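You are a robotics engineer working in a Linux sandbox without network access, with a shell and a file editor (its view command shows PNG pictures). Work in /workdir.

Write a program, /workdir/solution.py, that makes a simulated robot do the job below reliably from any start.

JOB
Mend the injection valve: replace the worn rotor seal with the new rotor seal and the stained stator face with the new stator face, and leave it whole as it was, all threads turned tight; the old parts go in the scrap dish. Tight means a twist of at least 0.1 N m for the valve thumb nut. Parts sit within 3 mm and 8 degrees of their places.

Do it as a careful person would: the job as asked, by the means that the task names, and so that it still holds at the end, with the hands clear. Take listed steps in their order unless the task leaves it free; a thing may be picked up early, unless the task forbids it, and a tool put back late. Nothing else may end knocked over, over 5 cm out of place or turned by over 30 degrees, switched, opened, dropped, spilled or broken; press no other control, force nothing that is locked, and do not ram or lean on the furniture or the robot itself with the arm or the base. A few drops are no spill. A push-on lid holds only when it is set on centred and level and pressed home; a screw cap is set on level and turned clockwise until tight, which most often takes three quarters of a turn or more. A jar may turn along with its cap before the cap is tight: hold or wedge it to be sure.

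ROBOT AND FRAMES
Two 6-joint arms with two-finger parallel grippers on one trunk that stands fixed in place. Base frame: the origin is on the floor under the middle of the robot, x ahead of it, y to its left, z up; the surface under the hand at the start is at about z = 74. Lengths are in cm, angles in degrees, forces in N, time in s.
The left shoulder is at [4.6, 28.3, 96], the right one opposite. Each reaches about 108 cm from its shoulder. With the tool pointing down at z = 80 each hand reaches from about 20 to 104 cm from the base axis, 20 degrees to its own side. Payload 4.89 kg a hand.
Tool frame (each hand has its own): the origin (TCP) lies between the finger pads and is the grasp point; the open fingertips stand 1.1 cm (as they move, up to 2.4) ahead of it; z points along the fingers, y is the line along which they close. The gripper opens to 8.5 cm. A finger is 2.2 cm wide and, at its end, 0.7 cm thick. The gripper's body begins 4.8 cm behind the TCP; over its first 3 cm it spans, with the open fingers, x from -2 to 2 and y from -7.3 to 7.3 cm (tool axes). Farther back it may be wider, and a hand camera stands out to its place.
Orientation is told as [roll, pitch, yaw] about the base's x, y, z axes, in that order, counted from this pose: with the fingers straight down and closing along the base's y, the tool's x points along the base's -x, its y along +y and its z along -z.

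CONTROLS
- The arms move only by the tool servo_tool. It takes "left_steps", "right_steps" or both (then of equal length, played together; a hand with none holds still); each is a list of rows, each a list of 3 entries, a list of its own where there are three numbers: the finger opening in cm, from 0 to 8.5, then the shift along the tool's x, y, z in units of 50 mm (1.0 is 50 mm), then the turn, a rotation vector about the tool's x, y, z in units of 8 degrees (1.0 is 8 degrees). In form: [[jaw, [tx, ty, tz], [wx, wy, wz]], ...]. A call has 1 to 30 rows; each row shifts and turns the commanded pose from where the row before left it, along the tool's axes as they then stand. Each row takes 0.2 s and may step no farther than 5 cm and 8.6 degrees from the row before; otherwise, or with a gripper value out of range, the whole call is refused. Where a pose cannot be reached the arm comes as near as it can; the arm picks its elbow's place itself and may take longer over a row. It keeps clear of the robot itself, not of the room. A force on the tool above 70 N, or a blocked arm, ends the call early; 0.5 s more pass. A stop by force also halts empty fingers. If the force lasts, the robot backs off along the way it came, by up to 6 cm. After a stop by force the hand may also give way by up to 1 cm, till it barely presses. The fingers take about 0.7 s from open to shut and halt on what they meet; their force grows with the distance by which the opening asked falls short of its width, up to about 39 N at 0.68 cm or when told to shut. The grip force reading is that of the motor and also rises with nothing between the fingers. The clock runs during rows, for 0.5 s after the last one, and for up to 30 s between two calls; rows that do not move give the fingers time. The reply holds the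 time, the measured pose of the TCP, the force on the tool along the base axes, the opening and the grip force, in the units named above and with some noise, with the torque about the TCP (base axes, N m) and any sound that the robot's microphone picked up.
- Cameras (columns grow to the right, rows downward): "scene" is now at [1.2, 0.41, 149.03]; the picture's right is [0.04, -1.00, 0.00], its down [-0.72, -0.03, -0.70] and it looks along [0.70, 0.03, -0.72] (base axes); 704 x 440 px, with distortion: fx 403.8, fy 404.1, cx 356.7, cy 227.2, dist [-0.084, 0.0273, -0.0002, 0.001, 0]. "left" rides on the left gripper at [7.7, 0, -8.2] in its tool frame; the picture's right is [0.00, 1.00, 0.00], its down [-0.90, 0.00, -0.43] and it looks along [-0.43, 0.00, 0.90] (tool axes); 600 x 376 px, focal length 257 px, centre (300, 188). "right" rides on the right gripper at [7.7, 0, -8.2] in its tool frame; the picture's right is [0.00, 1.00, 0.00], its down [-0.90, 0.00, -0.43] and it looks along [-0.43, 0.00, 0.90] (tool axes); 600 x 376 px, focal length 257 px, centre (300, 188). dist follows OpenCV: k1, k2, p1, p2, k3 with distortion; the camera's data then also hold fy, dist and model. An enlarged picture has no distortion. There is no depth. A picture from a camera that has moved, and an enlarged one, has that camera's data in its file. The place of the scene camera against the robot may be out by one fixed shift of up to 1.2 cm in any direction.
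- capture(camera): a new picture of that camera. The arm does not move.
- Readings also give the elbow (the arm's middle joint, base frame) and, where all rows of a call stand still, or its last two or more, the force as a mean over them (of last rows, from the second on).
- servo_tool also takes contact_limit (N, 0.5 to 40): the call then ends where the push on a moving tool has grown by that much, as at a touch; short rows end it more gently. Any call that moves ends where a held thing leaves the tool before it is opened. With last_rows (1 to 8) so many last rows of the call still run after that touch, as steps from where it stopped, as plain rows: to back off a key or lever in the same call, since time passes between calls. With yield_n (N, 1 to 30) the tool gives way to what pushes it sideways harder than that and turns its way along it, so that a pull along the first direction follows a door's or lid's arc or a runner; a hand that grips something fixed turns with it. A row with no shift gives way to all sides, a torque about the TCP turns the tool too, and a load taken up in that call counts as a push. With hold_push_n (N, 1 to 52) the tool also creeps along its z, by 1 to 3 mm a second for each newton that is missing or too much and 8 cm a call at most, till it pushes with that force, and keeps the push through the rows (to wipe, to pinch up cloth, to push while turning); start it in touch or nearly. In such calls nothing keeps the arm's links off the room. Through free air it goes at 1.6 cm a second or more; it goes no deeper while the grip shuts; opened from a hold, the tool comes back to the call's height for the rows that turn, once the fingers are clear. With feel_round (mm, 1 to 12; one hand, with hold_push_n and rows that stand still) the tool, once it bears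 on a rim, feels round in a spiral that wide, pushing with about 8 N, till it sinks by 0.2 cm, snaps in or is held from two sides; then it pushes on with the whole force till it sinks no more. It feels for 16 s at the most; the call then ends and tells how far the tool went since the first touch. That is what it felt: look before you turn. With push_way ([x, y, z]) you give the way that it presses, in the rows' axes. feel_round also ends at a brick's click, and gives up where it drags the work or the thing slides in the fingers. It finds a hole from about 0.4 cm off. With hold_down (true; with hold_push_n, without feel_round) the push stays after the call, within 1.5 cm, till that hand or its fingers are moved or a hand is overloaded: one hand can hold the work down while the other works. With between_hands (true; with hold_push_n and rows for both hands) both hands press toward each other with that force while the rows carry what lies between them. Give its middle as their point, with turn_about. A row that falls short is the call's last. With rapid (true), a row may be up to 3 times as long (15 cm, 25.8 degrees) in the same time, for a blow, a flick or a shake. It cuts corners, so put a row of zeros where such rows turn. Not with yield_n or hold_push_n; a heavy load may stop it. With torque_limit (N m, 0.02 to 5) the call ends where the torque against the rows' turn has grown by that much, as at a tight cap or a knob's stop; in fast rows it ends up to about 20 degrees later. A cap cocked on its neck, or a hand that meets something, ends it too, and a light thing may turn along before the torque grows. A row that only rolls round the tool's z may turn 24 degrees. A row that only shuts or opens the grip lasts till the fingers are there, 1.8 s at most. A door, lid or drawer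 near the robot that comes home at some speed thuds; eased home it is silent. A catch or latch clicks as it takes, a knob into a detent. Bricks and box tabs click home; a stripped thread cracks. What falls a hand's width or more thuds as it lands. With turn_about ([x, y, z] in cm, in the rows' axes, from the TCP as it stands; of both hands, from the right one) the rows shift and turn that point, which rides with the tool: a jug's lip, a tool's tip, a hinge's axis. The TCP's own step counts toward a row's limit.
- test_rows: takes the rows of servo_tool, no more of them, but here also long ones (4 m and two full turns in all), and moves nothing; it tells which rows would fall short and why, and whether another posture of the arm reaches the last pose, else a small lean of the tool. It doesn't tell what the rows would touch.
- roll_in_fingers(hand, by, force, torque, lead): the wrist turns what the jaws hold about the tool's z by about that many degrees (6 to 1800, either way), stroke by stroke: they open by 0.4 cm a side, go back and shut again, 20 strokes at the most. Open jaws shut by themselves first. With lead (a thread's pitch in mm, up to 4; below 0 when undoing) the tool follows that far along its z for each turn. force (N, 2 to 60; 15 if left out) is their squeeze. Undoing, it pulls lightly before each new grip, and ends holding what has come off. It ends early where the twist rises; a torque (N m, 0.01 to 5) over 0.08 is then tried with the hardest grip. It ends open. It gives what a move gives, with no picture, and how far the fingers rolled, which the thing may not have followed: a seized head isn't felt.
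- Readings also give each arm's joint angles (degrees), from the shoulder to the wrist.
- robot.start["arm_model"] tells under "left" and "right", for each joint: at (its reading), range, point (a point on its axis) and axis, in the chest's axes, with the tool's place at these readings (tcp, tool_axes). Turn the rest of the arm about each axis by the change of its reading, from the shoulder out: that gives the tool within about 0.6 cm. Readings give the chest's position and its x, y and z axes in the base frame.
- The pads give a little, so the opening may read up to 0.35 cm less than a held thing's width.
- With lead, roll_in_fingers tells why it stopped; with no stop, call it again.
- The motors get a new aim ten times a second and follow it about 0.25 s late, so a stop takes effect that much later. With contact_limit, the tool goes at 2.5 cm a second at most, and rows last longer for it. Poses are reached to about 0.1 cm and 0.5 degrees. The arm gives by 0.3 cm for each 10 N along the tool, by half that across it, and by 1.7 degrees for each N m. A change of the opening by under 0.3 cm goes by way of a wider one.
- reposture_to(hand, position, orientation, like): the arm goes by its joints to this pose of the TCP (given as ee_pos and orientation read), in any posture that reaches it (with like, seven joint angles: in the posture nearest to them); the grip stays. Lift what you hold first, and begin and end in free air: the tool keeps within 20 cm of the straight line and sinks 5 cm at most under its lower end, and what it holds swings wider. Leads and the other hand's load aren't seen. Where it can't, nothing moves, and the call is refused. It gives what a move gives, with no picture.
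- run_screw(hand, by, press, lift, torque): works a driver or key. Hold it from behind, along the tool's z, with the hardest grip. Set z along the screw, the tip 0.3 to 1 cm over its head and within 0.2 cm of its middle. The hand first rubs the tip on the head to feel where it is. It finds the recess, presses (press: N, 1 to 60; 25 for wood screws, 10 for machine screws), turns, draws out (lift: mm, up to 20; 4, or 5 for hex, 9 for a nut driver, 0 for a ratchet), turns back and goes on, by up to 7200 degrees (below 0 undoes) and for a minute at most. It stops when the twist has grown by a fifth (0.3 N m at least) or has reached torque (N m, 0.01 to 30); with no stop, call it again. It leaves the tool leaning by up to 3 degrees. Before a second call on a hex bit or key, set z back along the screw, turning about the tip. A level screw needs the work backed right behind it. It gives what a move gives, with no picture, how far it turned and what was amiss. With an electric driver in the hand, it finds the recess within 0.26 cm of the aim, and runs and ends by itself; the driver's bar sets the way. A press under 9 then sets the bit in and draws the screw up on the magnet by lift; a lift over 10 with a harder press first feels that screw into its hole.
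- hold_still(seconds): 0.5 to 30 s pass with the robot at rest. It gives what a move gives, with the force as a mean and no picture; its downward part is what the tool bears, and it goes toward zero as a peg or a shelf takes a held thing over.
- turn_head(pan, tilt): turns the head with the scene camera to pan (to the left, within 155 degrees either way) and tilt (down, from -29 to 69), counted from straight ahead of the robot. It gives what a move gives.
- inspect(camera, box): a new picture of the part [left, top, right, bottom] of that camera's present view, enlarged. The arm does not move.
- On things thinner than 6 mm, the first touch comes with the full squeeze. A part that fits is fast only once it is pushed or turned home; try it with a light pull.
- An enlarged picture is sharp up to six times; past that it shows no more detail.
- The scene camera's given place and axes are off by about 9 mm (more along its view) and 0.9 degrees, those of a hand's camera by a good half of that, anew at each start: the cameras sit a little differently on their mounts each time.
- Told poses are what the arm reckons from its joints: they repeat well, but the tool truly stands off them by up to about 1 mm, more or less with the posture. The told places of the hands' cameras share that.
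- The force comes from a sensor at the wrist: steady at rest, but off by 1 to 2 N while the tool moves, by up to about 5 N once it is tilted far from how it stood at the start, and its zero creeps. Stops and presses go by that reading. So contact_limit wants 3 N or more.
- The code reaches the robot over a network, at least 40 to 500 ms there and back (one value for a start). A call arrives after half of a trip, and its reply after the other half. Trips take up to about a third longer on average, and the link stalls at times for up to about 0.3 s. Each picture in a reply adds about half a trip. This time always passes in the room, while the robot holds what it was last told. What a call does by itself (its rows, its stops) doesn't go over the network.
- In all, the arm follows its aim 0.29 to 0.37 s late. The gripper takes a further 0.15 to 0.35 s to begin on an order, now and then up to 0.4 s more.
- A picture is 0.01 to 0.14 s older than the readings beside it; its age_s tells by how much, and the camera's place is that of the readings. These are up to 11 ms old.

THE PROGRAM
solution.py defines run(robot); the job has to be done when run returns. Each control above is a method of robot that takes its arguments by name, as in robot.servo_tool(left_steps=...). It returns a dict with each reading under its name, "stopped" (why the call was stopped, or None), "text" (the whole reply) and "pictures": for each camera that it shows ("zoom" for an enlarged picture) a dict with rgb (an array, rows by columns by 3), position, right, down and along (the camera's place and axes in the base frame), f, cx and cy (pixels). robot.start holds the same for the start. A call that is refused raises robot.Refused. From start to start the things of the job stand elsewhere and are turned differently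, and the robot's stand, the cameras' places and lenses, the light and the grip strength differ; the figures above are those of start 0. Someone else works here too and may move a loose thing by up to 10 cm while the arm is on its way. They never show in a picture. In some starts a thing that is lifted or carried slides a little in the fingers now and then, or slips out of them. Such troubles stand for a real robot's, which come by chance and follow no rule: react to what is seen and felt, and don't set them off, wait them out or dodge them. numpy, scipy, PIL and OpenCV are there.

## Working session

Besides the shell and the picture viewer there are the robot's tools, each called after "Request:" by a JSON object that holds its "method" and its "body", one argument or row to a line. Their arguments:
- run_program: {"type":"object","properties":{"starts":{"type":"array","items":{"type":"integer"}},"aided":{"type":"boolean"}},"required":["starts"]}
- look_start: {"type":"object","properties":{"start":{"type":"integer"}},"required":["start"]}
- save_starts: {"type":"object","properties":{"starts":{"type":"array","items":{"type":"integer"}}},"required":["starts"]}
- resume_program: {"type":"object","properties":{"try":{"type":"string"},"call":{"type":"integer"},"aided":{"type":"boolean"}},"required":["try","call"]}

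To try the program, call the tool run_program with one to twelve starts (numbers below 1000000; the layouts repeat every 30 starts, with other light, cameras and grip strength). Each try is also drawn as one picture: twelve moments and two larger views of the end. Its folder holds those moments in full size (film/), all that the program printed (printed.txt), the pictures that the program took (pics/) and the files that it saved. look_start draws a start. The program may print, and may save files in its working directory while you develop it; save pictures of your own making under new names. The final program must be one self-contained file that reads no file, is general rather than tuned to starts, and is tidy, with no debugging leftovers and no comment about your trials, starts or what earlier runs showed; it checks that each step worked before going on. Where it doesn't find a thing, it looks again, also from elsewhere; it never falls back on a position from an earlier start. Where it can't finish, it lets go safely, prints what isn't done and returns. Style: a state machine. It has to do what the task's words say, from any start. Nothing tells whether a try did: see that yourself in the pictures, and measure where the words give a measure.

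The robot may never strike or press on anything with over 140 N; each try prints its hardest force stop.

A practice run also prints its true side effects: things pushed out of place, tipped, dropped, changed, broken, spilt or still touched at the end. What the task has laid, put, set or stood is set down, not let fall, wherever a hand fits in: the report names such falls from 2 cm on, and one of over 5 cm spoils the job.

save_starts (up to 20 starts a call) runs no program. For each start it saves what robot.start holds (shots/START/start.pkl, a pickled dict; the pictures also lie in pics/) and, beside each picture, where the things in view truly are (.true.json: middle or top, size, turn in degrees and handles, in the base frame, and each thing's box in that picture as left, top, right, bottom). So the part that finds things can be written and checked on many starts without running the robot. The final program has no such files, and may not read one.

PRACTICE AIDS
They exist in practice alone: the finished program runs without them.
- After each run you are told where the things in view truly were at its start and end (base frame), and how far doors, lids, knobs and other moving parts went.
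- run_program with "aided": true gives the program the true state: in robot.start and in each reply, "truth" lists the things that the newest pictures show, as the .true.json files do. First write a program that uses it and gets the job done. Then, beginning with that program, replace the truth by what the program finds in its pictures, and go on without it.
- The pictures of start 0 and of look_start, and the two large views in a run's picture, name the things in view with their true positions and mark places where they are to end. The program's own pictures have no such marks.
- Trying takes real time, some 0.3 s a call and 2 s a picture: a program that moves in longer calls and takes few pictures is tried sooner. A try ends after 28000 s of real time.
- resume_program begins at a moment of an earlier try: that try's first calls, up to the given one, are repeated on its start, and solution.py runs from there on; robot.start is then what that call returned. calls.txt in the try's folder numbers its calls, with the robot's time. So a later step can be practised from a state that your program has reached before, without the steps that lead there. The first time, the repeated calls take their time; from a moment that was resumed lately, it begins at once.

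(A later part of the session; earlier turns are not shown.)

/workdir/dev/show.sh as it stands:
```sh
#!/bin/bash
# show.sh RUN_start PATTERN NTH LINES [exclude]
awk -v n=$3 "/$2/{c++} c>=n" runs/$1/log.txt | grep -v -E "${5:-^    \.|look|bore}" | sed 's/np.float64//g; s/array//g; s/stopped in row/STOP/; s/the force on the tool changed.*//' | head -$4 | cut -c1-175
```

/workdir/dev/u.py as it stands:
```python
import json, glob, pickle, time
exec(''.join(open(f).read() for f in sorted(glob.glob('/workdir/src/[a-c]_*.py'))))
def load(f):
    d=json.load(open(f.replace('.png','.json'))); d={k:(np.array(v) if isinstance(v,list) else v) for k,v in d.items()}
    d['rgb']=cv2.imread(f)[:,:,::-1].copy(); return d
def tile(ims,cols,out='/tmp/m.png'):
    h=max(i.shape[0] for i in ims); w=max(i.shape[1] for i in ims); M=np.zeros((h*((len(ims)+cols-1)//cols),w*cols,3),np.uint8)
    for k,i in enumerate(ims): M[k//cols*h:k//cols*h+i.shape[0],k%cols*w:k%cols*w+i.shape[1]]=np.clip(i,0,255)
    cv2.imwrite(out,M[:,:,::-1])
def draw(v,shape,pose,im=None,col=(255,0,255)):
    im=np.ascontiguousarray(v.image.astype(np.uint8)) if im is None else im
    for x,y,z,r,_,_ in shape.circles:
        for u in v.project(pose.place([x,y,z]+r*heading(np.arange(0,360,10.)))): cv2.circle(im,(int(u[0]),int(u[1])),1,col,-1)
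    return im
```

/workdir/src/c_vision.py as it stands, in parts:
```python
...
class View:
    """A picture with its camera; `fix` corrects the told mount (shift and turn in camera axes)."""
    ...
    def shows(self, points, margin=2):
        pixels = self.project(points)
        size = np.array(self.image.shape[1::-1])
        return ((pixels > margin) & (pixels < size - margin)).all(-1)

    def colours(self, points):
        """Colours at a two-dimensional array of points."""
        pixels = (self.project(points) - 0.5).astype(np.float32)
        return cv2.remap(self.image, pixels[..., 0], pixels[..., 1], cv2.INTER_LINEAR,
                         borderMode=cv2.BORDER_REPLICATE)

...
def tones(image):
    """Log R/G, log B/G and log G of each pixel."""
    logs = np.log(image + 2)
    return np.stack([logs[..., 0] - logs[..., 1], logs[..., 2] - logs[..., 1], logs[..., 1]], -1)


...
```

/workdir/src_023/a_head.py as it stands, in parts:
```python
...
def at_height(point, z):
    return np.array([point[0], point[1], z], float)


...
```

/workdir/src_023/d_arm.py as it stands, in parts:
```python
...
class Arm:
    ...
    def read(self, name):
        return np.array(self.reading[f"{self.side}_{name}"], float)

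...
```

```bash
cd /workdir; cat > /tmp/t.py <<'EOF'
exec(open('/workdir/dev/u.py').read())
np.set_printoptions(precision=3,suppress=True,linewidth=200)
def cast_of(picture):
    rgb = picture["rgb"].astype(np.float32)
    tone = tones(rgb)[(rgb.min(2) > 90) & (rgb.max(2) < 245)][:, :2]
    cast = np.zeros(2)
    for window in (0.2, 0.12, 0.07):
        near=tone[np.linalg.norm(tone - cast, axis=1) < window]
        cast = np.median(near, 0)
    return cast,len(near)
rows={c:[] for c in ('scene','left','right')}
for d in sorted(glob.glob('/workdir/shots/*')):
    things={}
    for cam in rows:
        for t in json.load(open(d+'/pics/000_%s.true.json'%cam))['things']: things.setdefault(t['name'],t)
    V=np.array(things['valve stator']['centre']); T=at_height(V+[-3,0,0],74.6)
    for cam in rows:
        p=load(d+'/pics/000_%s.png'%cam); v=View(p)
        x,y=np.meshgrid(np.arange(-14,14.),np.arange(-33,33.)); pts=T+np.dstack([x,y,0*x]); ok=v.shows(pts)
        tray=np.median(tones(v.colours(pts))[ok],0)[:2] if ok.sum()>60 else np.full(2,np.nan)
        c,n=cast_of(p)
        rows[cam].append([int(d.split('/')[-1]),*c,*(tray-c),n])
for cam,r in rows.items():
    r=np.array(r); print(cam); print(np.nanpercentile(r[:,1:],[0,2,10,50,90,98,100],axis=0))
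for run in ('026_start120','026_start128'):
    for cam in ('scene','left','right'):
        fs=sorted(glob.glob('/workdir/runs/%s/pics/*_%s.png'%(run,cam)))
        print(run,cam,[np.round(cast_of(load(f))[0],2).tolist() for f in fs[:8]])
EOF
python3 /tmp/t.py
```

```text
scene
[[    -0.093     -0.072     -0.209      0.185  61870.   ]
 [    -0.063     -0.069     -0.203      0.187  80317.04 ]
 [    -0.052     -0.045     -0.198      0.197  91406.8  ]
 [    -0.019     -0.006     -0.19       0.203 110461.   ]
 [     0.027      0.026     -0.18       0.215 124951.8  ]
 [     0.058      0.041     -0.176      0.221 136734.6  ]
 [     0.093      0.048     -0.174      0.226 140366.   ]]
left
[[    -0.146     -0.093     -0.217      0.197  45012.   ]
 [    -0.102     -0.056     -0.208      0.198  59678.36 ]
 [    -0.06      -0.031     -0.203      0.202  68758.4  ]
 [    -0.027     -0.004     -0.192      0.209  88287.   ]
 [     0.02       0.031     -0.184      0.216 115352.6  ]
 [     0.037      0.049     -0.181      0.22  124218.72 ]
 [     0.059      0.054     -0.18       0.222 143630.   ]]
right
[[    -0.057     -0.1       -0.214      0.176  56721.   ]
 [    -0.046     -0.094     -0.209      0.19   65381.2  ]
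 [    -0.027     -0.075     -0.202      0.198  77374.6  ]
 [     0.006     -0.034     -0.185      0.214  97843.   ]
 [     0.039     -0.005     -0.167      0.229 114736.4  ]
 [     0.075      0.014     -0.161      0.234 130521.36 ]
 [     0.095      0.016     -0.149      0.237 132651.   ]]
026_start120 scene [[-0.09000000357627869, 0.029999999329447746], [-0.10000000149011612, 0.03999999910593033]]
026_start120 left [[-0.029999999329447746, 0.019999999552965164]]
026_start120 right [[-0.029999999329447746, -0.009999999776482582], [-0.009999999776482582, -0.019999999552965164], [-0.0, -0.019999999552965164], [-0.009999999776482582, -0.019999999552965164], [-0.0, -0.019999999552965164]]
026_start128 scene [[-0.05999999865889549, 0.019999999552965164], [-0.05999999865889549, 0.019999999552965164]]
026_start128 left [[-0.07000000029802322, 0.029999999329447746], [-0.03999999910593033, 0.009999999776482582]]
026_start128 right [[-0.009999999776482582, -0.009999999776482582], [-0.009999999776482582, -0.009999999776482582], [-0.009999999776482582, -0.009999999776482582], [-0.009999999776482582, -0.009999999776482582], [-0.009999999776482582, -0.009999999776482582], [-0.009999999776482582, -0.009999999776482582]]
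```

```bash
cd /workdir; dev/show.sh 026_start120 "SETBACK the second thumb nut slipped" 1 75 "^    \.|bore|leads"; echo ======; dev/show.sh 026_start121 "INJECT stator" 1 60 "^    \.|bore|leads|  look"
```

```text
SETBACK the second thumb nut slipped out
STATE search second thumb nut right
      TRUE valve thumb nut [66.9, -4.2, 75.6] 160.0 86
  lie [66.95 -3.96 75.5 ] [0.31 0.95 0.09] rating 1.34
STATE found second thumb nut right
STATE pick_up second thumb nut right
  awkward 0.88 72 0 [2.7 2. ]
INJECT second thumb nut pick_up [-9.5 -4.  88.2]
SETBACK the second thumb nut was dropped on purpose
STATE search second thumb nut right
      TRUE valve thumb nut [63.5, -5.5, 75.5] 80.0 180
  lie [63.51 -5.5  75.26] [ 0.02 -0.04 -1.  ] rating 1.74
STATE found second thumb nut right
STATE pick_up second thumb nut right
  awkward 1.2 -180 0 [3.4 2. ]
STATE deliver second thumb nut right
STATE stand_up second thumb nut right
      TRUE valve thumb nut [63.5, -5.5, 89.2] 80.0 180
  test_rows 9 every row is in reach
SETBACK the second thumb nut slipped out
STATE search second thumb nut right
      TRUE valve thumb nut [65.6, -11.1, 75.5] 3.0 180
  lie [ 65.66 -11.06  75.22] [ 0.03 -0.04 -1.  ] rating 1.77
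STATE found second thumb nut right
STATE pick_up second thumb nut right
  awkward 1.2 -135 0 [3.4 2. ]
STATE deliver second thumb nut right
STATE stand_up second thumb nut right
      TRUE valve thumb nut [65.6, -11.1, 89.1] 3.0 180
  test_rows 15 every row is in reach
SETBACK the second thumb nut slipped out
STATE search second thumb nut right
      TRUE valve thumb nut [65.8, -11.5, 75.5] 79.0 180
  lie [ 65.85 -11.53  75.25] [ 0.01 -0.05 -1.  ] rating 1.78
STATE found second thumb nut right
STATE pick_up second thumb nut right
  awkward 1.2 -135 0 [3.4 2. ]
STATE deliver second thumb nut right
STATE stand_up second thumb nut right
      TRUE valve thumb nut [65.8, -11.6, 88.1] 70.0 180
  test_rows 15 every row is in reach
SETBACK the second thumb nut did not come to rest
STATE next_step second thumb nut right
STATE deliver second thumb nut right
STATE stand_up second thumb nut right
      TRUE valve thumb nut [67.0, -14.3, 75.6] -54.0 180
  test_rows 8 every row is in reach
SETBACK the second thumb nut did not come to rest
STATE next_step second thumb nut right
STATE deliver second thumb nut right
STATE stand_up second thumb nut right
      TRUE valve thumb nut [66.5, 15.7, 75.6] -32.0 180
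  test_rows 15 every row is in reach
SETBACK the second thumb nut did not come to rest
STATE next_step second thumb nut right
STATE deliver second thumb nut right
STATE stand_up second thumb nut right
      TRUE valve thumb nut [65.1, 2.7, 75.6] 95.0 180
  test_rows 15 every row is in reach
SETBACK the second thumb nut did not come to rest
STATE next_step second thumb nut right
STATE deliver second thumb nut right
STATE stand_up second thumb nut right
      TRUE valve thumb nut [66.0, -13.8, 75.6] -53.0 180
  test_rows 8 every row is in reach
SETBACK the second thumb nut did not come to rest
GIVE UP the second thumb nut did not come to rest
      TRUE valve thumb nut [66.7, 15.7, 75.6] -32.0 180
======
INJECT stator fit [-6.7 -9.2 90.9]
SETBACK the stator was dropped on purpose
STATE search stator left
      TRUE valve stator [58.4, 4.3, 76.5] -131.0 159
  lie [58.39  4.28 76.5 ] [ 0.32  0.05 -0.95] rating 1.49
STATE found stator left
STATE pick_up stator left
  awkward 1.2 -172 0 [7.2 5.8]
STATE deliver stator left
STATE stand_up stator left
STATE lay_aside stator left
      TRUE valve stator [58.5, 4.3, 89.8] -131.0 159
STATE next_step stator left
STATE approach stator left
      TRUE valve stator [71.3, 22.9, 75.5] -111.0 180
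  lie [71.24 22.9  75.74] [-0.  0. -1.] rating 1.41
STATE found stator left
STATE pick_up stator left
  awkward 1.2 -150 0 [7.2 5.8]
STATE deliver stator left
STATE stand_up stator left
      TRUE valve stator [71.2, 22.9, 89.7] -111.0 180
      TRUE valve stator [71.3, 22.9, 89.7] -111.0 180
  test_rows 15 every row is in reach
SETBACK the fingers shut to 5.3 cm on the stator
STATE next_step stator left
STATE approach stator left
      TRUE new stator face [71.5, 5.0, 82.6] 90.0 0
      TRUE valve stator [70.8, 23.0, 77.5] 177.0 90
  lie [70.65 22.76 76.76] [ 0.01  0.51 -0.86] rating 0.46
STATE search stator left
  lie [85.03 31.84 79.  ] [-0.98 -0.05  0.19] rating 0.60
  lie [85.98 20.46 76.84] [ 0.99 -0.02 -0.12] rating 0.49
  lie [86.2  -0.2  76.85] [ 0.99 -0.01 -0.15] rating 0.66
  lie [86.17 10.69 76.86] [-0.99  0.    0.16] rating 0.68
  lie [86.19  4.53 76.84] [-0.99  0.01  0.13] rating 0.69
  lie [70.76 22.99 77.45] [ 0.05  1.   -0.01] rating 0.55
  lie [74.1  41.5  76.82] [ 0.05 -0.99  0.11] rating 0.40
  lie [86.16 12.97 76.89] [ 0.98  0.03 -0.18] rating 0.62
  lie [86.16 -5.   76.82] [ 1.   0.  -0.1] rating 0.66
  lie [85.2  31.24 79.35] [ 0.98  0.   -0.2 ] rating 0.61
  lie [ 59.82 -31.57  76.75] [-0.2  -0.98 -0.01] rating 0.44
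  lie [ 84.94 -17.42  78.22] [ 0.98  0.06 -0.17] rating 0.69
  lie [ 82.33 -31.82  76.89] [0.01 0.97 0.26] rating 0.46
  lie [70.75 22.95 77.42] [ 0.06  1.   -0.04] rating 0.62
  lie [76.76 42.33 76.89] [-0.02  0.93 -0.36] rating 0.37
  lie [86.18 -7.03 76.84] [-0.99  0.    0.13] rating 0.64
  lie [70.22  5.89 85.91] [ 0.91 -0.3  -0.28] rating 0.47
SETBACK the stator is not seen anywhere
STATE next_step stator left
STATE approach stator left
STATE search stator left
  lie [85.03 24.69 78.66] [-0.98  0.    0.18] rating 0.55
  lie [85.01 31.86 79.09] [-0.98 -0.05  0.18] rating 0.60
  lie [86.19 -0.66 76.85] [ 0.99 -0.02 -0.15] rating 0.67
  lie [86.17 11.23 76.86] [ 0.99 -0.01 -0.17] rating 0.68
  lie [86.18  4.42 76.84] [-0.99  0.    0.14] rating 0.70
  lie [70.74 22.98 77.43] [ 0.06  1.   -0.01] rating 0.54
  lie [86.18 12.9  76.86] [-0.98 -0.05  0.18] rating 0.62
  lie [73.7  41.38 76.79] [-0.07  1.   -0.05] rating 0.39
```

```bash
cd /workdir; awk '/SETBACK the second thumb nut was dropped/{c++} c>=1' runs/026_start120/log.txt | awk '/STATE stand_up/{c++} c>=1' | head -24 | sed 's/stopped in row/STOP/; s/the force on the tool changed.*//' | cut -c1-200; echo ====; grep -B32 "fingers shut to 5.3" runs/026_start121/log.txt | sed 's/stopped in row/STOP/; s/the force on the tool changed.*//' | cut -c1-190; grep -A14 "fingers shut to 5.3" runs/026_start121/log.txt | grep "  \.l" | tail -1 | cut -c1-60; grep -n -i -E "inspect" runs/026_start121/calls.txt | awk '{print}' | sed -n 1,3p
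```

```text
STATE stand_up second thumb nut right
      TRUE valve thumb nut [63.5, -5.5, 89.2] 80.0 180
  test_rows 9 every row is in reach
    .r t1127 n10  [66.99, -14.3, 90.86] [0.0, -0.3, 103.4] e [-0.04  0.01 -0.07] F [-1.2, -0.4, 0.8] Mz -0.01 w 0.0 heard: thud STOP 10 (right hand): the held thing left the tool; the commanded pose i
SETBACK the second thumb nut slipped out
    .r t1131 n1  [66.98, -14.29, 90.85] [0.0, -0.2, 103.4] e [0. 0. 0.] F [-1.0, -0.2, 0.5] Mz 0.0 w 2.79
STATE search second thumb nut right
    .r t1134 n14  [41.88, -44.87, 102.92] [0.2, -0.1, -0.3] e [-0.12  0.13 -0.08] F [-0.4, 0.2, 1.1] Mz -0.02 w 8.53
      TRUE valve thumb nut [65.6, -11.1, 75.5] 3.0 180
  leads second thumb nut [(1.51, array([ 65.1, -10.8])), (0.93, array([ 79.3, -21.1])), (0.92, array([ 80.5, -22.8])), (0.92, array([ 81.5, -18.7]))]
    .r t1139 n15  [65.14, -10.72, 90.92] [0.1, 0.2, 16.0] e [-0.    0.11 -0.01] F [-1.0, -0.3, 0.5] Mz -0.01 w 8.53
    .r t1142 n6  [65.16, -10.77, 90.95] [0.1, 0.0, -103.8] e [0.02 0.03 0.02] F [-0.5, -0.3, 1.0] Mz -0.01 w 8.53
    .r t1143 n1  [65.16, -10.77, 90.95] [0.1, 0.0, -103.7] e [0.02 0.06 0.02] F [-1.0, -0.2, 1.1] Mz 0.0 w 8.53
    .r t1147 n11  [65.15, -10.83, 90.95] [-0.1, -0.2, 136.1] e [ 0.   -0.02  0.02] F [-0.6, 0.2, 1.0] Mz -0.01 w 8.53
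    .r t1148 n1  [65.16, -10.83, 90.95] [-0.1, -0.2, 135.9] e [ 0.02 -0.    0.02] F [-1.0, 0.2, 0.7] Mz -0.01 w 8.53
  lie [ 65.66 -11.06  75.22] [ 0.03 -0.04 -1.  ] rating 1.77
STATE found second thumb nut right
STATE pick_up second thumb nut right
  awkward 1.2 -135 0 [3.4 2. ]
    .r t1157 n12  [65.16, -10.82, 90.95] [0.0, 0.0, -133.3] e [0.01 0.01 0.02] F [-0.7, 0.2, 1.0] Mz -0.01 w 3.43
    .r t1158 n1  [65.63, -11.06, 90.97] [0.0, 0.0, -134.8] e [-0.03 -0.    0.04] F [-1.0, 0.3, 0.7] Mz 0.0 w 3.43
    .r t1159 n4  [65.68, -11.01, 80.66] [0.0, 0.0, -134.8] e [ 0.02  0.05 -0.02] F [-0.7, -0.1, 0.6] Mz -0.01 w 3.43
    .r t1160 n1  [65.69, -11.02, 79.53] [0.0, 0.0, -134.8] e [0.03 0.04 0.05] F [-1.0, 0.3, 0.2] Mz -0.01 w 3.43
    .r t1162 n8 c5 [65.7, -11.02, 77.27] [0.0, 0.0, -135.2] e [ 0.04  0.04 -0.01] F [-0.1, -0.5, 1.0] Mz -0.01 w 3.43
====
    .l t802 n1  [71.26, 22.89, 76.78] [-0.1, 0.1, -150.1] e [ 0.02 -0.01 -0.02] F [0.9, -0.7, 0.3] Mz 0.03 w 5.76
    .l t804 n5 c8 [71.21, 22.96, 77.97] [-0.2, 0.1, -150.1] e [-0.03  0.06 -0.03] F [0.1, -0.9, -3.8] Mz 0.01 w 5.76
    .l t806 n9  [71.26, 22.95, 90.9] [-0.2, 0.1, -150.1] e [ 0.02  0.05 -0.04] F [0.5, -0.8, -3.4] Mz 0.0 w 5.76
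STATE deliver stator left
STATE stand_up stator left
      TRUE valve stator [71.2, 22.9, 89.7] -111.0 180
      TRUE valve stator [71.3, 22.9, 89.7] -111.0 180
  test_rows 15 every row is in reach
    .l t813 n29  [71.22, 22.92, 90.92] [0.0, 0.2, 85.2] e [ 0.    0.05 -0.02] F [0.4, -0.8, -3.0] Mz 0.02 w 5.76
    .l t815 n4  [71.23, 22.92, 79.77] [0.0, 0.2, 85.1] e [ 0.01  0.05 -0.02] F [0.1, -0.1, -2.9] Mz 0.02 w 5.76
    .l t816 n5 c5 [71.28, 22.92, 77.26] [0.0, 0.2, 85.1] e [ 0.06  0.05 -0.03] F [0.8, -0.9, -3.0] Mz 0.01 w 5.76
    .l t818 n12 c3 [71.28, 22.92, 76.76] [0.1, 0.1, 85.1] e [0.06 0.05 0.87] F [0.4, -1.3, -2.0] Mz 0.03 w 5.76 STOP 7 (left hand): 
    .l t820 n1  [71.28, 22.92, 76.77] [0.1, 0.2, 85.1] e [0.   0.   0.01] F [0.6, -0.6, 0.5] Mz 0.0 w 6.8
    .l t821 n1  [71.21, 22.94, 78.32] [0.1, 0.2, 85.1] e [-0.07  0.02 -0.04] F [-0.3, 0.3, -0.7] Mz 0.01 w 6.8
    .l t822 n5  [71.19, 22.32, 78.6] [-0.3, -34.9, 85.4] e [ 0.02 -0.04  0.03] F [-0.7, -1.5, 1.4] Mz -0.04 w 6.8
    .l t825 n11 c4 [71.19, 22.46, 76.97] [-0.2, -34.9, 85.4] e [ 0.02  0.1  -0.  ] F [-0.9, -1.4, 1.2] Mz -0.04 w 6.8
    .l t828 n1  [71.21, 22.33, 77.0] [-0.2, -35.0, 84.9] e [ 0.04 -0.03  0.03] F [-1.3, -2.0, 0.7] Mz -0.11 w 5.76
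    .l t829 n3  [71.19, 22.38, 79.48] [-0.2, -35.0, 84.9] e [0.02 0.02 0.01] F [-0.2, -1.0, -3.2] Mz -0.02 w 5.76
    .l t832 n11  [71.35, 24.39, 80.52] [0.3, 54.7, 85.3] e [0.   0.03 0.06] F [1.7, 0.7, -4.5] Mz -0.18 w 5.76
    .l t834 n5 c5 [71.36, 24.41, 78.48] [0.3, 54.7, 85.2] e [0.01 0.05 0.02] F [2.4, 1.1, -4.0] Mz -0.23 w 5.76
    .l t836 n12 c3 [71.37, 24.4, 78.07] [0.3, 54.7, 85.2] e [0.02 0.04 1.01] F [2.3, 1.0, -3.9] Mz -0.24 w 5.76 STOP 6 (left hand): 
    .l t837 n1  [71.38, 24.39, 78.08] [0.3, 54.7, 85.2] e [ 0.01 -0.01  0.01] F [2.0, 0.0, -0.2] Mz -0.22 w 6.8
    .l t838 n1  [71.29, 24.36, 79.66] [0.2, 54.7, 85.2] e [-0.08 -0.04 -0.01] F [2.3, 0.6, -1.0] Mz -0.25 w 6.8
    .l t841 n11  [71.16, 21.59, 80.45] [-0.6, -34.3, 85.3] e [ 0.05 -0.02  0.14] F [-0.9, -1.2, 3.2] Mz -0.01 w 6.8
    .l t842 n1  [71.08, 21.52, 80.38] [0.1, -34.1, 85.0] e [-0.03 -0.09  0.07] F [-0.4, -0.8, 5.3] Mz 0.01 w 6.8
    .l t843 n1  [71.08, 21.6, 80.41] [-0.4, -34.4, 85.3] e [-0.03 -0.01  0.1 ] F [-1.3, -0.4, 6.4] Mz -0.09 w 6.8
    .l t844 n1  [71.1, 21.61, 80.42] [-0.3, -34.5, 85.2] e [-0.01 -0.    0.11] F [-1.4, -0.5, 7.0] Mz -0.12 w 6.8
    .l t845 n1  [71.15, 21.59, 80.4] [0.3, -34.6, 84.6] e [ 0.04 -0.02  0.09] F [-1.6, 0.0, 8.5] Mz -0.16 w 6.8
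    .l t846 n1  [71.08, 21.57, 80.41] [-0.2, -34.7, 85.3] e [-0.03 -0.04  0.1 ] F [-2.0, 0.2, 9.1] Mz -0.18 w 6.8
    .l t847 n11 c4 [71.1, 21.55, 80.24] [-0.5, -33.6, 85.3] e [-0.01 -0.06  1.53] F [-1.2, -1.2, 2.0] Mz -0.09 w 6.8 STOP 4 (left hand): 
    .l t849 n1  [71.21, 21.46, 80.5] [-0.7, -34.1, 85.2] e [ 0.11 -0.09  0.26] F [1.6, -3.6, 5.6] Mz -0.06 w 5.28
    .l t851 n1  [71.23, 21.39, 80.64] [-0.9, -34.1, 85.2] e [ 0.13 -0.16  0.4 ] F [-1.1, -1.5, 0.9] Mz -0.07 w 6.8
SETBACK the fingers shut to 5.3 cm on the stator
    .l t869 n1  [71.13, 21.91, 90.94] [0.1, -0.1, 114.4] e [
4:4 5.6 s inspect
7:7 11.6 s inspect
10:10 14.1 s inspect
```

```bash
cd /workdir; wc -l src/*.py; cat build.sh; cat src/a_head.py
```

```text
   74 src/a_head.py
  125 src/b_shapes.py
   14 src/b_zdebug.py
  427 src/c_vision.py
  305 src/d_arm.py
   65 src/e_room.py
 1009 src/f_job.py
 2019 total
#!/bin/bash
# ./build.sh [clean]
cd /workdir
if [ "$1" = clean ]; then cat src/*.py | grep -v '#DBG' | python3 -c "
import sys,re
s=sys.stdin.read()
s=re.sub(r'pictured\(((?:self\.)?robot\.\w+\([^()]*\))\)',r'\1',s)
sys.stdout.write(s)" > solution.py; else cat src/*.py > solution.py; fi
python3 -c "import ast;ast.parse(open('solution.py').read())" && wc -l solution.py
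"""Mend the injection valve: take it apart, swap rotor seal and stator face, build it up again.

Lengths are in cm, angles in degrees, forces in N, all in the robot's base frame.
"""
from contextlib import suppress
from dataclasses import dataclass, field
from itertools import combinations, islice, product

import cv2
import numpy as np
from scipy.optimize import least_squares
from scipy.spatial.transform import Rotation

UP = np.array([0.0, 0.0, 1.0])


def turn(axis, degrees):
    return Rotation.from_rotvec(np.radians(degrees) * np.asarray(axis, float)).as_matrix()


def heading(degrees):
    """Level unit vector(s) at this angle from the base's x."""
    a = np.radians(degrees)
    return np.stack([np.cos(a), np.sin(a), np.zeros_like(a)], -1)


def bearing(vector):
    return float(np.degrees(np.arctan2(vector[1], vector[0])))


def wrap(degrees, period=360.0):
    return (degrees + period / 2) % period - period / 2


def unit(vectors):
    return vectors / np.maximum(np.linalg.norm(vectors, axis=-1, keepdims=True), 1e-9)


def at_height(point, z):
    return np.array([point[0], point[1], z], float)


def apart(a, b):
    """Level distance between two points."""
    return float(np.hypot(a[0] - b[0], a[1] - b[1]))


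@dataclass
class Pose:
    p: np.ndarray
    R: np.ndarray

    def __matmul__(self, other):
        return Pose(self.p + self.R @ other.p, self.R @ other.R)

    def inverse(self):
        return Pose(-self.R.T @ self.p, self.R.T)

    def place(self, points):
        return self.p + np.asarray(points) @ self.R.T

    @property
    def spin(self):
        return bearing(self.R[:, 0])

    @property
    def tilt(self):
        return float(np.degrees(np.arccos(np.clip(self.R[2, 2], -1, 1))))


def upright(point, spin=0.0):
    return Pose(np.array(point, float), turn(UP, spin))
```

```bash
cd /workdir; cat src/c_vision.py
```

```text
# ---------------------------------------------------------------- seeing

class View:
    """A picture with its camera; `fix` corrects the told mount (shift and turn in camera axes)."""

    def __init__(self, picture, fix=None):
        self.picture = picture
        self.image = picture["rgb"].astype(np.float32)
        self.focal = np.array([picture["f"], picture.get("fy", picture["f"])], float)
        self.middle = np.array([picture["cx"], picture["cy"]], float)
        self.dist = np.array(picture.get("dist", np.zeros(5)), float)
        self.correct(np.zeros(6) if fix is None else fix)

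    def correct(self, fix):
        told = np.array([self.picture[k] for k in ("right", "down", "along")], float)
        self.eye = np.array(self.picture["position"], float) + fix[:3] @ told
        self.axes = Rotation.from_rotvec(fix[3:]).as_matrix() @ told

    def project(self, points):
        local = (points - self.eye) @ self.axes.T
        flat = local[..., :2] / np.maximum(local[..., 2:], 1e-3)
        if self.dist.any():
            r2 = np.minimum((flat ** 2).sum(-1, keepdims=True), 2.0)
            flat = flat * (1 + r2 * (self.dist[0] + r2 * self.dist[1]))
        return flat * self.focal + self.middle

    def rays(self, pixels):
        flat = (np.asarray(pixels, float) - self.middle) / self.focal
        if self.dist.any():
            bent = flat
            for _ in range(5):
                r2 = (flat ** 2).sum(-1, keepdims=True)
                flat = bent / (1 + r2 * (self.dist[0] + r2 * self.dist[1]))
        return np.concatenate([flat, np.ones(flat.shape[:-1] + (1,))], -1) @ self.axes

    def on_level(self, pixels, z):
        rays = self.rays(pixels)
        return self.eye + rays * (z - self.eye[2]) / rays[..., 2:]

    def shows(self, points, margin=2):
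        pixels = self.project(points)
        size = np.array(self.image.shape[1::-1])
        return ((pixels > margin) & (pixels < size - margin)).all(-1)

    def colours(self, points):
        """Colours at a two-dimensional array of points."""
        pixels = (self.project(points) - 0.5).astype(np.float32)
        return cv2.remap(self.image, pixels[..., 0], pixels[..., 1], cv2.INTER_LINEAR,
                         borderMode=cv2.BORDER_REPLICATE)

    def pixel_size(self, point):
        return float(np.linalg.norm(point - self.eye) / self.focal[0])

    def flattened(self, plane, half, step):
        """The picture redrawn on the xy plane of a pose, and the point of each new pixel."""
        half = np.broadcast_to(half, 2)
        x, y = np.meshgrid(*(np.arange(-h, h + step / 2, step) for h in half))
        points = plane.place(np.stack([x, y, np.zeros_like(x)], -1))
        return self.colours(points), points


def tones(image):
    """Log R/G, log B/G and log G of each pixel."""
    logs = np.log(image + 2)
    return np.stack([logs[..., 0] - logs[..., 1], logs[..., 2] - logs[..., 1], logs[..., 1]], -1)


def is_blue(image):
    tone = tones(image)
    return (tone[..., 0] < -0.11) & (tone[..., 1] > 0.1) & (image[..., 2] > 25)


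def is_red(image):
    return (tones(image)[..., 0] > 0.55) & (image[..., 0] > 1.7 * image[..., 2]) & (image[..., 0] > 35)


def likeness(view, image, shape):
    """How well, from 0 to 1, each pixel of an image taken from the view has the shape's colour."""
    blue = view.image[::4, ::4][is_blue(view.image[::4, ::4])]
    tone = tones(image) - [0, 0, np.log(np.median(blue[:, 1]) if len(blue) > 200 else 90.0)]
    return np.exp(-0.5 * (((tone - shape.colour) / shape.spread) ** 4).sum(-1)).astype(np.float32)


def top_likeness(view, shape, pose):
    radii = shape.top_radius * np.linspace(0.45, 0.9, 6)
    points = pose.place(radii[:, None, None] * heading(np.arange(0, 360, 6.0)))
    return float(likeness(view, view.colours(points), shape).mean())


def disc_mean(image, radius):
    disc = cv2.getStructuringElement(cv2.MORPH_ELLIPSE, (2 * int(radius) + 1,) * 2).astype(np.float32)
    return cv2.filter2D(image, -1, disc / disc.sum())


def outline(view, mask, z):
    """Middle, direction of the long side and size of the rectangle round a mask, at height z."""
    hull = cv2.convexHull(cv2.findNonZero(mask.astype(np.uint8)))[:, 0] + 0.5
    middle, size, angle = cv2.minAreaRect(view.on_level(hull, z)[:, :2].astype(np.float32))
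    angle += 90 * (size[0] < size[1])
    return upright(at_height(middle, z), angle % 180), np.array(sorted(size, reverse=True))


def patches(mask, least):
    """The connected patches of a mask with at least so many pixels, largest first."""
    mask = cv2.morphologyEx(mask.astype(np.uint8), cv2.MORPH_OPEN, np.ones((3, 3), np.uint8))
    _, labels, stats, _ = cv2.connectedComponentsWithStats(mask)
    areas = stats[1:, cv2.CC_STAT_AREA]
    return [labels == k + 1 for k in np.argsort(-areas) if areas[k] >= least]


def edge_field(image):
    """Cosine and sine of twice the direction across the edge at each pixel; zero where there is none."""
    smooth = cv2.GaussianBlur(np.sqrt(image + 8), (0, 0), 1.0)
    gx = cv2.Sobel(smooth, cv2.CV_32F, 1, 0, scale=1 / 8)
    gy = cv2.Sobel(smooth, cv2.CV_32F, 0, 1, scale=1 / 8)
    power = (gx * gx + gy * gy).mean(2) + 0.09 ** 2
    return (gx * gx - gy * gy).mean(2) / power, (2 * gx * gy).mean(2) / power


def ring_scores(image, radius):
    """For each pixel, the share of a circle round it (radius in pixels) that lies on an edge."""
    cosine, sine = edge_field(image)
    n = int(radius + 3)
    x, y = np.meshgrid(np.arange(-n, n + 1.0), np.arange(-n, n + 1.0))
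    ring = np.exp(-0.5 * ((np.hypot(x, y) - radius) / 0.8) ** 2)
    ring /= ring.sum()
    twice = 2 * np.arctan2(y, x)
    return cv2.filter2D(cosine, -1, ring * np.cos(twice)) + cv2.filter2D(sine, -1, ring * np.sin(twice))


def peaks(scores, spacing, count):
    scores = scores.copy()
    for _ in range(count):
        row, column = np.unravel_index(scores.argmax(), scores.shape)
        yield (row, column), float(scores[row, column])
        cv2.circle(scores, (int(column), int(row)), int(spacing), -9.0, -1)


def read_spin(view, shape, pose):
    """The pose turned so that the shape's dark marks fall on dark places, and how dark they are."""
    if not shape.marks:
        return pose, 0.0
    angles = np.arange(0, 360, 2.0)
    radii = shape.mark_circle + shape.mark_size * np.linspace(-0.7, 0.7, 11)
    points = pose.place(radii[:, None, None] * heading(angles))
    light = shape.mark_shade * np.log(view.colours(points).mean(2) + 5)
    if shape.thin_marks:
        dark = np.minimum(light[0], light[-1]) - cv2.blur(light, (1, 3)).min(0)
    else:
        wide = np.tile(light.mean(0), (1, 3))
        dark = (cv2.morphologyEx(wide, cv2.MORPH_CLOSE, np.ones((1, 45), np.uint8)) - wide)[0, 180:360]
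    dark = np.clip(dark, -0.1, 0.5)
    pattern = np.zeros(180)
    for mark in shape.marks:
        pattern[np.abs(wrap(angles - mark)) <= shape.mark_span / 2] = 1
    pattern = pattern / pattern.sum() - (1 - pattern) / (1 - pattern).sum()
    match = np.array([dark @ np.roll(pattern, k) for k in range(int(shape.period / 2))])
    k = int(match.argmax())
    before, after = match[k - 1], match[(k + 1) % len(match)]
    k += 0.5 * (after - before) / max(2 * match[k] - before - after, 1e-6)
    return Pose(pose.p, pose.R @ turn(UP, wrap(2 * k, shape.period))), float(match.max())


def find_edges(view, shape, pose, reach):
    """Pixels of the edges nearest to the shape's circles, with the circle of each."""
    pixels, owners, asked = [], [], 0
    blur = max(view.pixel_size(pose.p), 0.012)
    for circle in shape.circles:
        x, y, z, radius, kind, _ = circle
        span = min(reach, 0.6 * radius) + blur
        offsets = np.linspace(-span, span, 33)
        count = int(np.clip(40 * np.sqrt(radius), 16, 72))
        outward = heading(np.arange(3 * count) * 120.0 / count)
        grid = [x, y, z] + outward[:, None] * (radius + offsets)[None, :, None]
        strip = view.colours(pose.place(grid)).reshape(count, 3, 33, 3).mean(1)
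        strip = cv2.GaussianBlur(np.sqrt(strip + 8), (0, 0), sigmaX=blur * 16 / span, sigmaY=0.01)
        slope = np.gradient(strip, axis=1) * 16 / span * blur
        if kind == DARK_SPOT:
            strength = slope.mean(2)
        elif kind == DARK_ARCS:
            strength = np.gradient(slope.mean(2), axis=1) * 32 / span * blur
            strength[np.abs(wrap(np.arange(count) * 360 / count, shape.period)) > 0.4 * shape.mark_span] = 0
        else:
            strength = np.sqrt((slope ** 2).mean(2))
        crest = (strength[:, 1:-1] >= strength[:, :-2]) & (strength[:, 1:-1] > strength[:, 2:])
        liked = crest * strength[:, 1:-1] * np.exp(-(offsets[1:-1] / span) ** 2)
        if kind == BEVEL and reach < 0.1:
            liked = (liked > np.maximum(0.25, 0.15 * liked.max(1, keepdims=True))) * (2 - offsets[1:-1] / span)
        best, rows = liked.argmax(1) + 1, np.arange(count)
        a, b, c = (strength[rows, best + k] for k in (-1, 0, 1))
        shift = offsets[best] + span / 16 * 0.5 * (c - a) / np.maximum(2 * b - a - c, 1e-6)
        points = pose.place([x, y, z] + outward[1::3] * (radius + shift)[:, None])
        good = (liked.max(1) > 0.13) & view.shows(points)
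        pixels.append(view.project(points[good]))
        owners.append(np.tile(circle, (good.sum(), 1)))
        asked += count * (0.4 if kind == DARK_ARCS else 1)
    return np.concatenate(pixels), np.concatenate(owners), asked


def edge_misses(view, pixels, owners, pose):
    """How far each edge pixel lies from its circle, in the circle's plane."""
    eye, rays = (view.eye - pose.p) @ pose.R, view.rays(pixels) @ pose.R
    points = eye + rays * ((owners[:, 2] - eye[2]) / rays[:, 2])[:, None]
    return np.linalg.norm(points[:, :2] - owners[:, :2], axis=1) - owners[:, 3]


def nudged(pose, change):
    return Pose(pose.p + change[:3], Rotation.from_rotvec(change[3:] / 3).as_matrix() @ pose.R)


def fit_shape(view, shape, pose, freedoms):
    """Fit the shape's circles to the picture, moving it along the given six-vectors only.

    Returns the pose and the share of its circles that was seen.
    """
    freedoms = np.array(freedoms, float)
    grain = max(0.6 * view.pixel_size(pose.p), 0.012)
    share = 0.0
    for reach in (0.25, 0.14, 0.07, 0.05):
        pixels, owners, asked = find_edges(view, shape, pose, reach)
        if len(pixels) < 12:
            return pose, 0.0

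        def misses(x, start=pose):
            miss = edge_misses(view, pixels, owners, nudged(start, x @ freedoms))
            return np.concatenate([miss * owners[:, 5], 0.02 * x])

        fit = least_squares(misses, np.zeros(len(freedoms)), loss="cauchy",
                            f_scale=max(grain, reach / 6), max_nfev=25)
        pose = nudged(pose, fit.x @ freedoms)
        share = np.sum(np.abs(edge_misses(view, pixels, owners, pose)) < 2.5 * grain) / asked
    return pose, float(share)


SLIDE = np.eye(6)[[0, 1, 5]]
LEVEL = np.eye(6)[[0, 1, 2, 5]]
LOOSE = np.eye(6)


def spot(view, shape, guess, half, rises=(0.0,), freedoms=SLIDE):
    """Search round a guessed pose, in its plane and at some rises over it, for the shape's top.

    Returns (pose, share seen, darkness of the marks) of the likeliest places, best first.
    """
    step = max(shape.top_radius / 30, 0.04, 0.8 * view.pixel_size(guess.p))
    border = int(shape.top_radius / step)
    found = []
    for rise in rises:
        plane = Pose(guess.p + rise * guess.R[:, 2], guess.R)
        image, points = view.flattened(plane, np.add(half, shape.top_radius), step)
        inner = np.s_[border:-border, border:-border]
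        scores = ring_scores(image, shape.top_radius / step)[inner]
        scores[~view.shows(points[inner])] = -1
        for pixel, score in peaks(scores, 0.3 * border, 4):
            pose, dark = read_spin(view, shape, Pose(points[inner][pixel], guess.R))
            found.append((score + dark, pose))
    fits = []
    for _, pose in sorted(found, key=lambda item: -item[0])[:3]:
        pose, share = fit_shape(view, shape, pose, freedoms)
        turned, dark = read_spin(view, shape, pose)
        fits.append((turned if shape.thin_marks else pose, share, dark))
    return sorted(fits, key=lambda fit: -(fit[1] + fit[2]))


def shows_bore(view, shape, pose):
    """Whether the middle of what is taken for the part's top is a dark hollow."""
    radii = shape.bore * np.array([0.4, 0.6, 0.8, 1.3, 1.4, 1.5])
    light = np.log(view.colours(pose.place(radii[:, None, None] * heading(np.arange(0, 360, 15.0)))).mean(2) + 5)
    log("  bore %.2f" % (light[3:].mean() - light[:3].mean()))  #DBG
    return light[3:].mean() - light[:3].mean() > 0.15


def upright_part(view, shape, guess, half, freedoms=SLIDE, rises=(0.0,)):
    """The pose of a part that stands upright near a guess, if its top is clearly seen; else None."""
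    for pose, share, marks in spot(view, shape, guess, half, rises, freedoms):
        like = top_likeness(view, shape, pose)
        log("  look", np.round(pose.p, 2), "off", np.round(pose.p - guess.p, 2), "spin %.1f tilt %.1f share %.2f marks %.2f like %.2f" % (pose.spin, pose.tilt, share, marks, like))  #DBG
        if np.greater_equal((share, marks, like), shape.least).all():
            return None if shows_bore(view, shape, pose) else pose
    return None


def nut_pair(view, z, allowed):
    """The pose midway between two brass spots of the thumb nuts' size and spacing, or None."""
    nuts = []
    for patch in patches(likeness(view, view.image, NUT) > 0.4, 25):
        pixels = np.argwhere(patch)[:, ::-1] + 0.5
        point = view.on_level(pixels.mean(0), z)
        if 2.2 < len(pixels) * view.pixel_size(point) ** 2 < 6 and allowed(point):
            nuts.append(point)
    miss, pair = min(((abs(apart(*pair) - 2 * STUD_OFFSET), pair) for pair in combinations(nuts, 2)),
                     key=lambda item: item[0], default=(9.0, None))
    return upright(np.mean(pair, 0), bearing(pair[0] - pair[1]) % 180) if miss < 0.45 else None


def sightings(view, shape, area, half, allowed):
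    """Rough places of a loose part within a level area, as (score, point), best first."""
    step = 0.14
    image, points = view.flattened(area, half, step)
    like = likeness(view, image, shape)
    radius = shape.radius / step
    inside = disc_mean(like, 0.9 * radius)
    around = (disc_mean(like, 2.2 * radius) * 2.2 ** 2 - disc_mean(like, 1.6 * radius) * 1.6 ** 2) / 2.28
    ring = ring_scores(image, shape.top_radius / step)
    scores = inside - 0.7 * np.clip(around, 0, 1) + ring * np.minimum(1, 3 * inside)
    scores[~(view.shows(points) & allowed(points))] = -1
    return [(score, points[pixel]) for pixel, score in peaks(scores, 2 * radius, 4) if score > 0.25]


class Outlines:
    """Rates poses of a part by how well its outlines and its colour agree with one view."""

    RADIUS = 20         # of the part, in pixels of the picture as it is resized

    def __init__(self, view, shape, point):
        self.view, self.shape = view, shape
        self.scale = view.pixel_size(point) * self.RADIUS / shape.radius
        image = cv2.resize(view.image, None, fx=self.scale, fy=self.scale, interpolation=cv2.INTER_AREA)
        self.field = np.dstack([*edge_field(image), likeness(view, image, shape)])

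    def rate(self, waists, axes, blur):
        shape = self.shape
        field = np.pad(cv2.GaussianBlur(self.field, (0, 0), blur), ((1, 1), (1, 1), (0, 0)))
        toward = self.view.eye - waists
        over = (toward * axes).sum(-1, keepdims=True)
        near = unit(toward - over * axes)
        angles = np.radians(np.arange(0, 361, 15))[:, None]
        ring = near[:, None] * np.cos(angles) + np.cross(axes, near)[:, None] * np.sin(angles)
        front = np.cos(angles[1:, 0] - angles[1] / 2) > 0

        def pixels(radius, rise, spokes):
            return self.view.project(waists[:, None] + rise * axes[:, None] + radius * spokes) * self.scale

        def sample(at):
            at = (at + 0.5).astype(np.float32)
            return cv2.remap(field, at[..., 0], at[..., 1], cv2.INTER_LINEAR)

        def support(line, seen=True):
            dx, dy = np.moveaxis(np.diff(line, axis=1), -1, 0)
            found, length = sample((line[:, 1:] + line[:, :-1]) / 2), np.hypot(dx, dy) + 1e-6
            along = (found[..., 0] * (dy * dy - dx * dx) - found[..., 1] * 2 * dx * dy) / length
            return (seen * (along - 0.35 / np.sqrt(1 + blur ** 2) * length)).sum(1)

        top, foot = shape.waist, shape.waist - shape.height
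        edges = (support(pixels(shape.radius, top, ring), front | (over > top))
                 + support(pixels(shape.radius, -top, ring), front | (over < -top)))
        for flank in (6, 18, 4, 20, 2, 22, 0) if shape.knurled else (6, 18):
            edges += support(pixels(shape.radius, np.linspace(-top, top, 5)[:, None], ring[:, [flank]]))
        if shape.bore:
            edges += support(pixels(shape.bore, foot, ring), over < foot)
        if shape.collar_height:
            edges += support(pixels(shape.collar_radius, foot, ring),
                             (front | (over < foot)) & (over < 0.3 * np.linalg.norm(toward[0])))
        colour = sample(pixels(0.7 * shape.radius, top * np.sign(over)[:, None], ring))[..., 2].mean(1)
        if shape.collar_height:
            colour += 0.5 * sample(pixels(0.5 * shape.collar_radius, foot + 0.2, ring))[..., 2].mean(1) - 0.5
        return edges / (2 * np.pi * self.RADIUS) * np.sqrt(1 + blur ** 2) + 0.5 * colour


def find_lie(views, shape, point, levels, allowed):
    """The best rated pose of a part that lies anyhow near the point, on or over one of the levels.

    Many poses are tried; the best of each kind are varied, in ever smaller steps on ever sharper pictures.
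    """
    judges = [Outlines(view, shape, point) for view in views]
    chance, count = np.random.default_rng(0), 30000
    axes = unit(chance.normal(size=(count, 3)))
    axes[::3] = UP * chance.choice([1, -1], (count // 3, 1))
    axes[1::3, 2] = 0
    axes = unit(axes)
    waists = point + chance.uniform(-3.5, 3.5, (count, 3))
    waists[:, 2] = chance.choice(levels, count) + shape.waist_height(axes[:, 2])
    for blur in (4.0, 4.0, 3.0, 3.0, 2.0, 2.0, 1.4, 1.4, 1.0, 0.7, 0.7, 0.5):
        ratings = np.mean([judge.rate(waists, axes, blur) for judge in judges], 0) - 9 * ~allowed(waists)
        order = np.argsort(-ratings)
        kinds = np.round(np.hstack([1.5 * axes, waists / shape.radius]))[order]
        best = order[np.sort(np.unique(kinds, axis=0, return_index=True)[1])[:int(16 * blur)]]
        found = shape.lying(waists[order[0]], axes[order[0]]), float(ratings[order[0]])
        steps = chance.normal(size=(2, 100, len(best), 3)) * np.linspace(0, blur, 100)[:, None, None]
        waists = (waists[best] + 0.05 * shape.radius * steps[0]).reshape(-1, 3)
        axes = unit(axes[best] + 0.08 * steps[1]).reshape(-1, 3)
        waists[:, 2] = np.maximum(waists[:, 2], min(levels) + shape.waist_height(axes[:, 2]) - 0.1)
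    return found


def lie_in(views, shape, point, levels, allowed):
    """The pose of a part near the point, upright or not, or None if the views do not show it."""
    pose, rating = find_lie(views, shape, point, levels, allowed)
    log("  lie", np.round(shape.waist_of(pose), 2), np.round(pose.R[:, 2], 2), "rating %.2f" % rating)  #DBG
    if rating < 0.85:
        return None
    waist, axis = shape.waist_of(pose), pose.R[:, 2]
    if abs(axis[2]) < np.cos(np.radians(12)):       # which side of a leaning disc is up shows once it is laid flat
        return shape.lying(waist, -axis) if axis[2] < -0.6 and not shape.collar_height else pose
    level = min(levels, key=lambda z: abs(z + shape.waist_height(1.0) - waist[2]))
    if abs(level + shape.height / 2 - waist[2]) > 0.75:
        level = waist[2] - shape.waist_height(1.0)
    for view in views if axis[2] > 0 or not shape.collar_height else ():
        pose = upright_part(view, shape, upright(at_height(waist, level + shape.height)), 0.5)
        if pose:
            return pose
    return shape.lying(at_height(waist, level + shape.waist), -UP)


def calibrate(sights, shape, z):
    """The camera's true mount, the pose of a level shape at height z and the typical miss.

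    Each sight is a view, the shape's pose in it, and the edges found there.
    """
    poses = [pose for _, pose, _, _ in sights]
    start = upright(at_height(np.mean([pose.p for pose in poses], 0), z), poses[0].spin)

    def misses(x):
        parts = [0.01 * x[:3], 1.0 * x[3:6]]
        for view, seen, pixels, owners in sights:
            view.correct(x[:6])
            half_turn = upright([0, 0, 0], shape.period * round((seen.spin - start.spin) / shape.period))
            parts.append(edge_misses(view, pixels, owners, nudged(start, x[6:] @ SLIDE) @ half_turn) * owners[:, 5])
        return np.concatenate(parts)

    x = np.zeros(9)
    for scale in (1.0, 0.1, 0.02):
        fit = least_squares(misses, x, loss="cauchy", f_scale=scale, x_scale=[1] * 3 + [0.05] * 3 + [1] * 3)
        x = fit.x
    return x[:6], nudged(start, x[6:] @ SLIDE), float(np.median(np.abs(fit.fun)))
```

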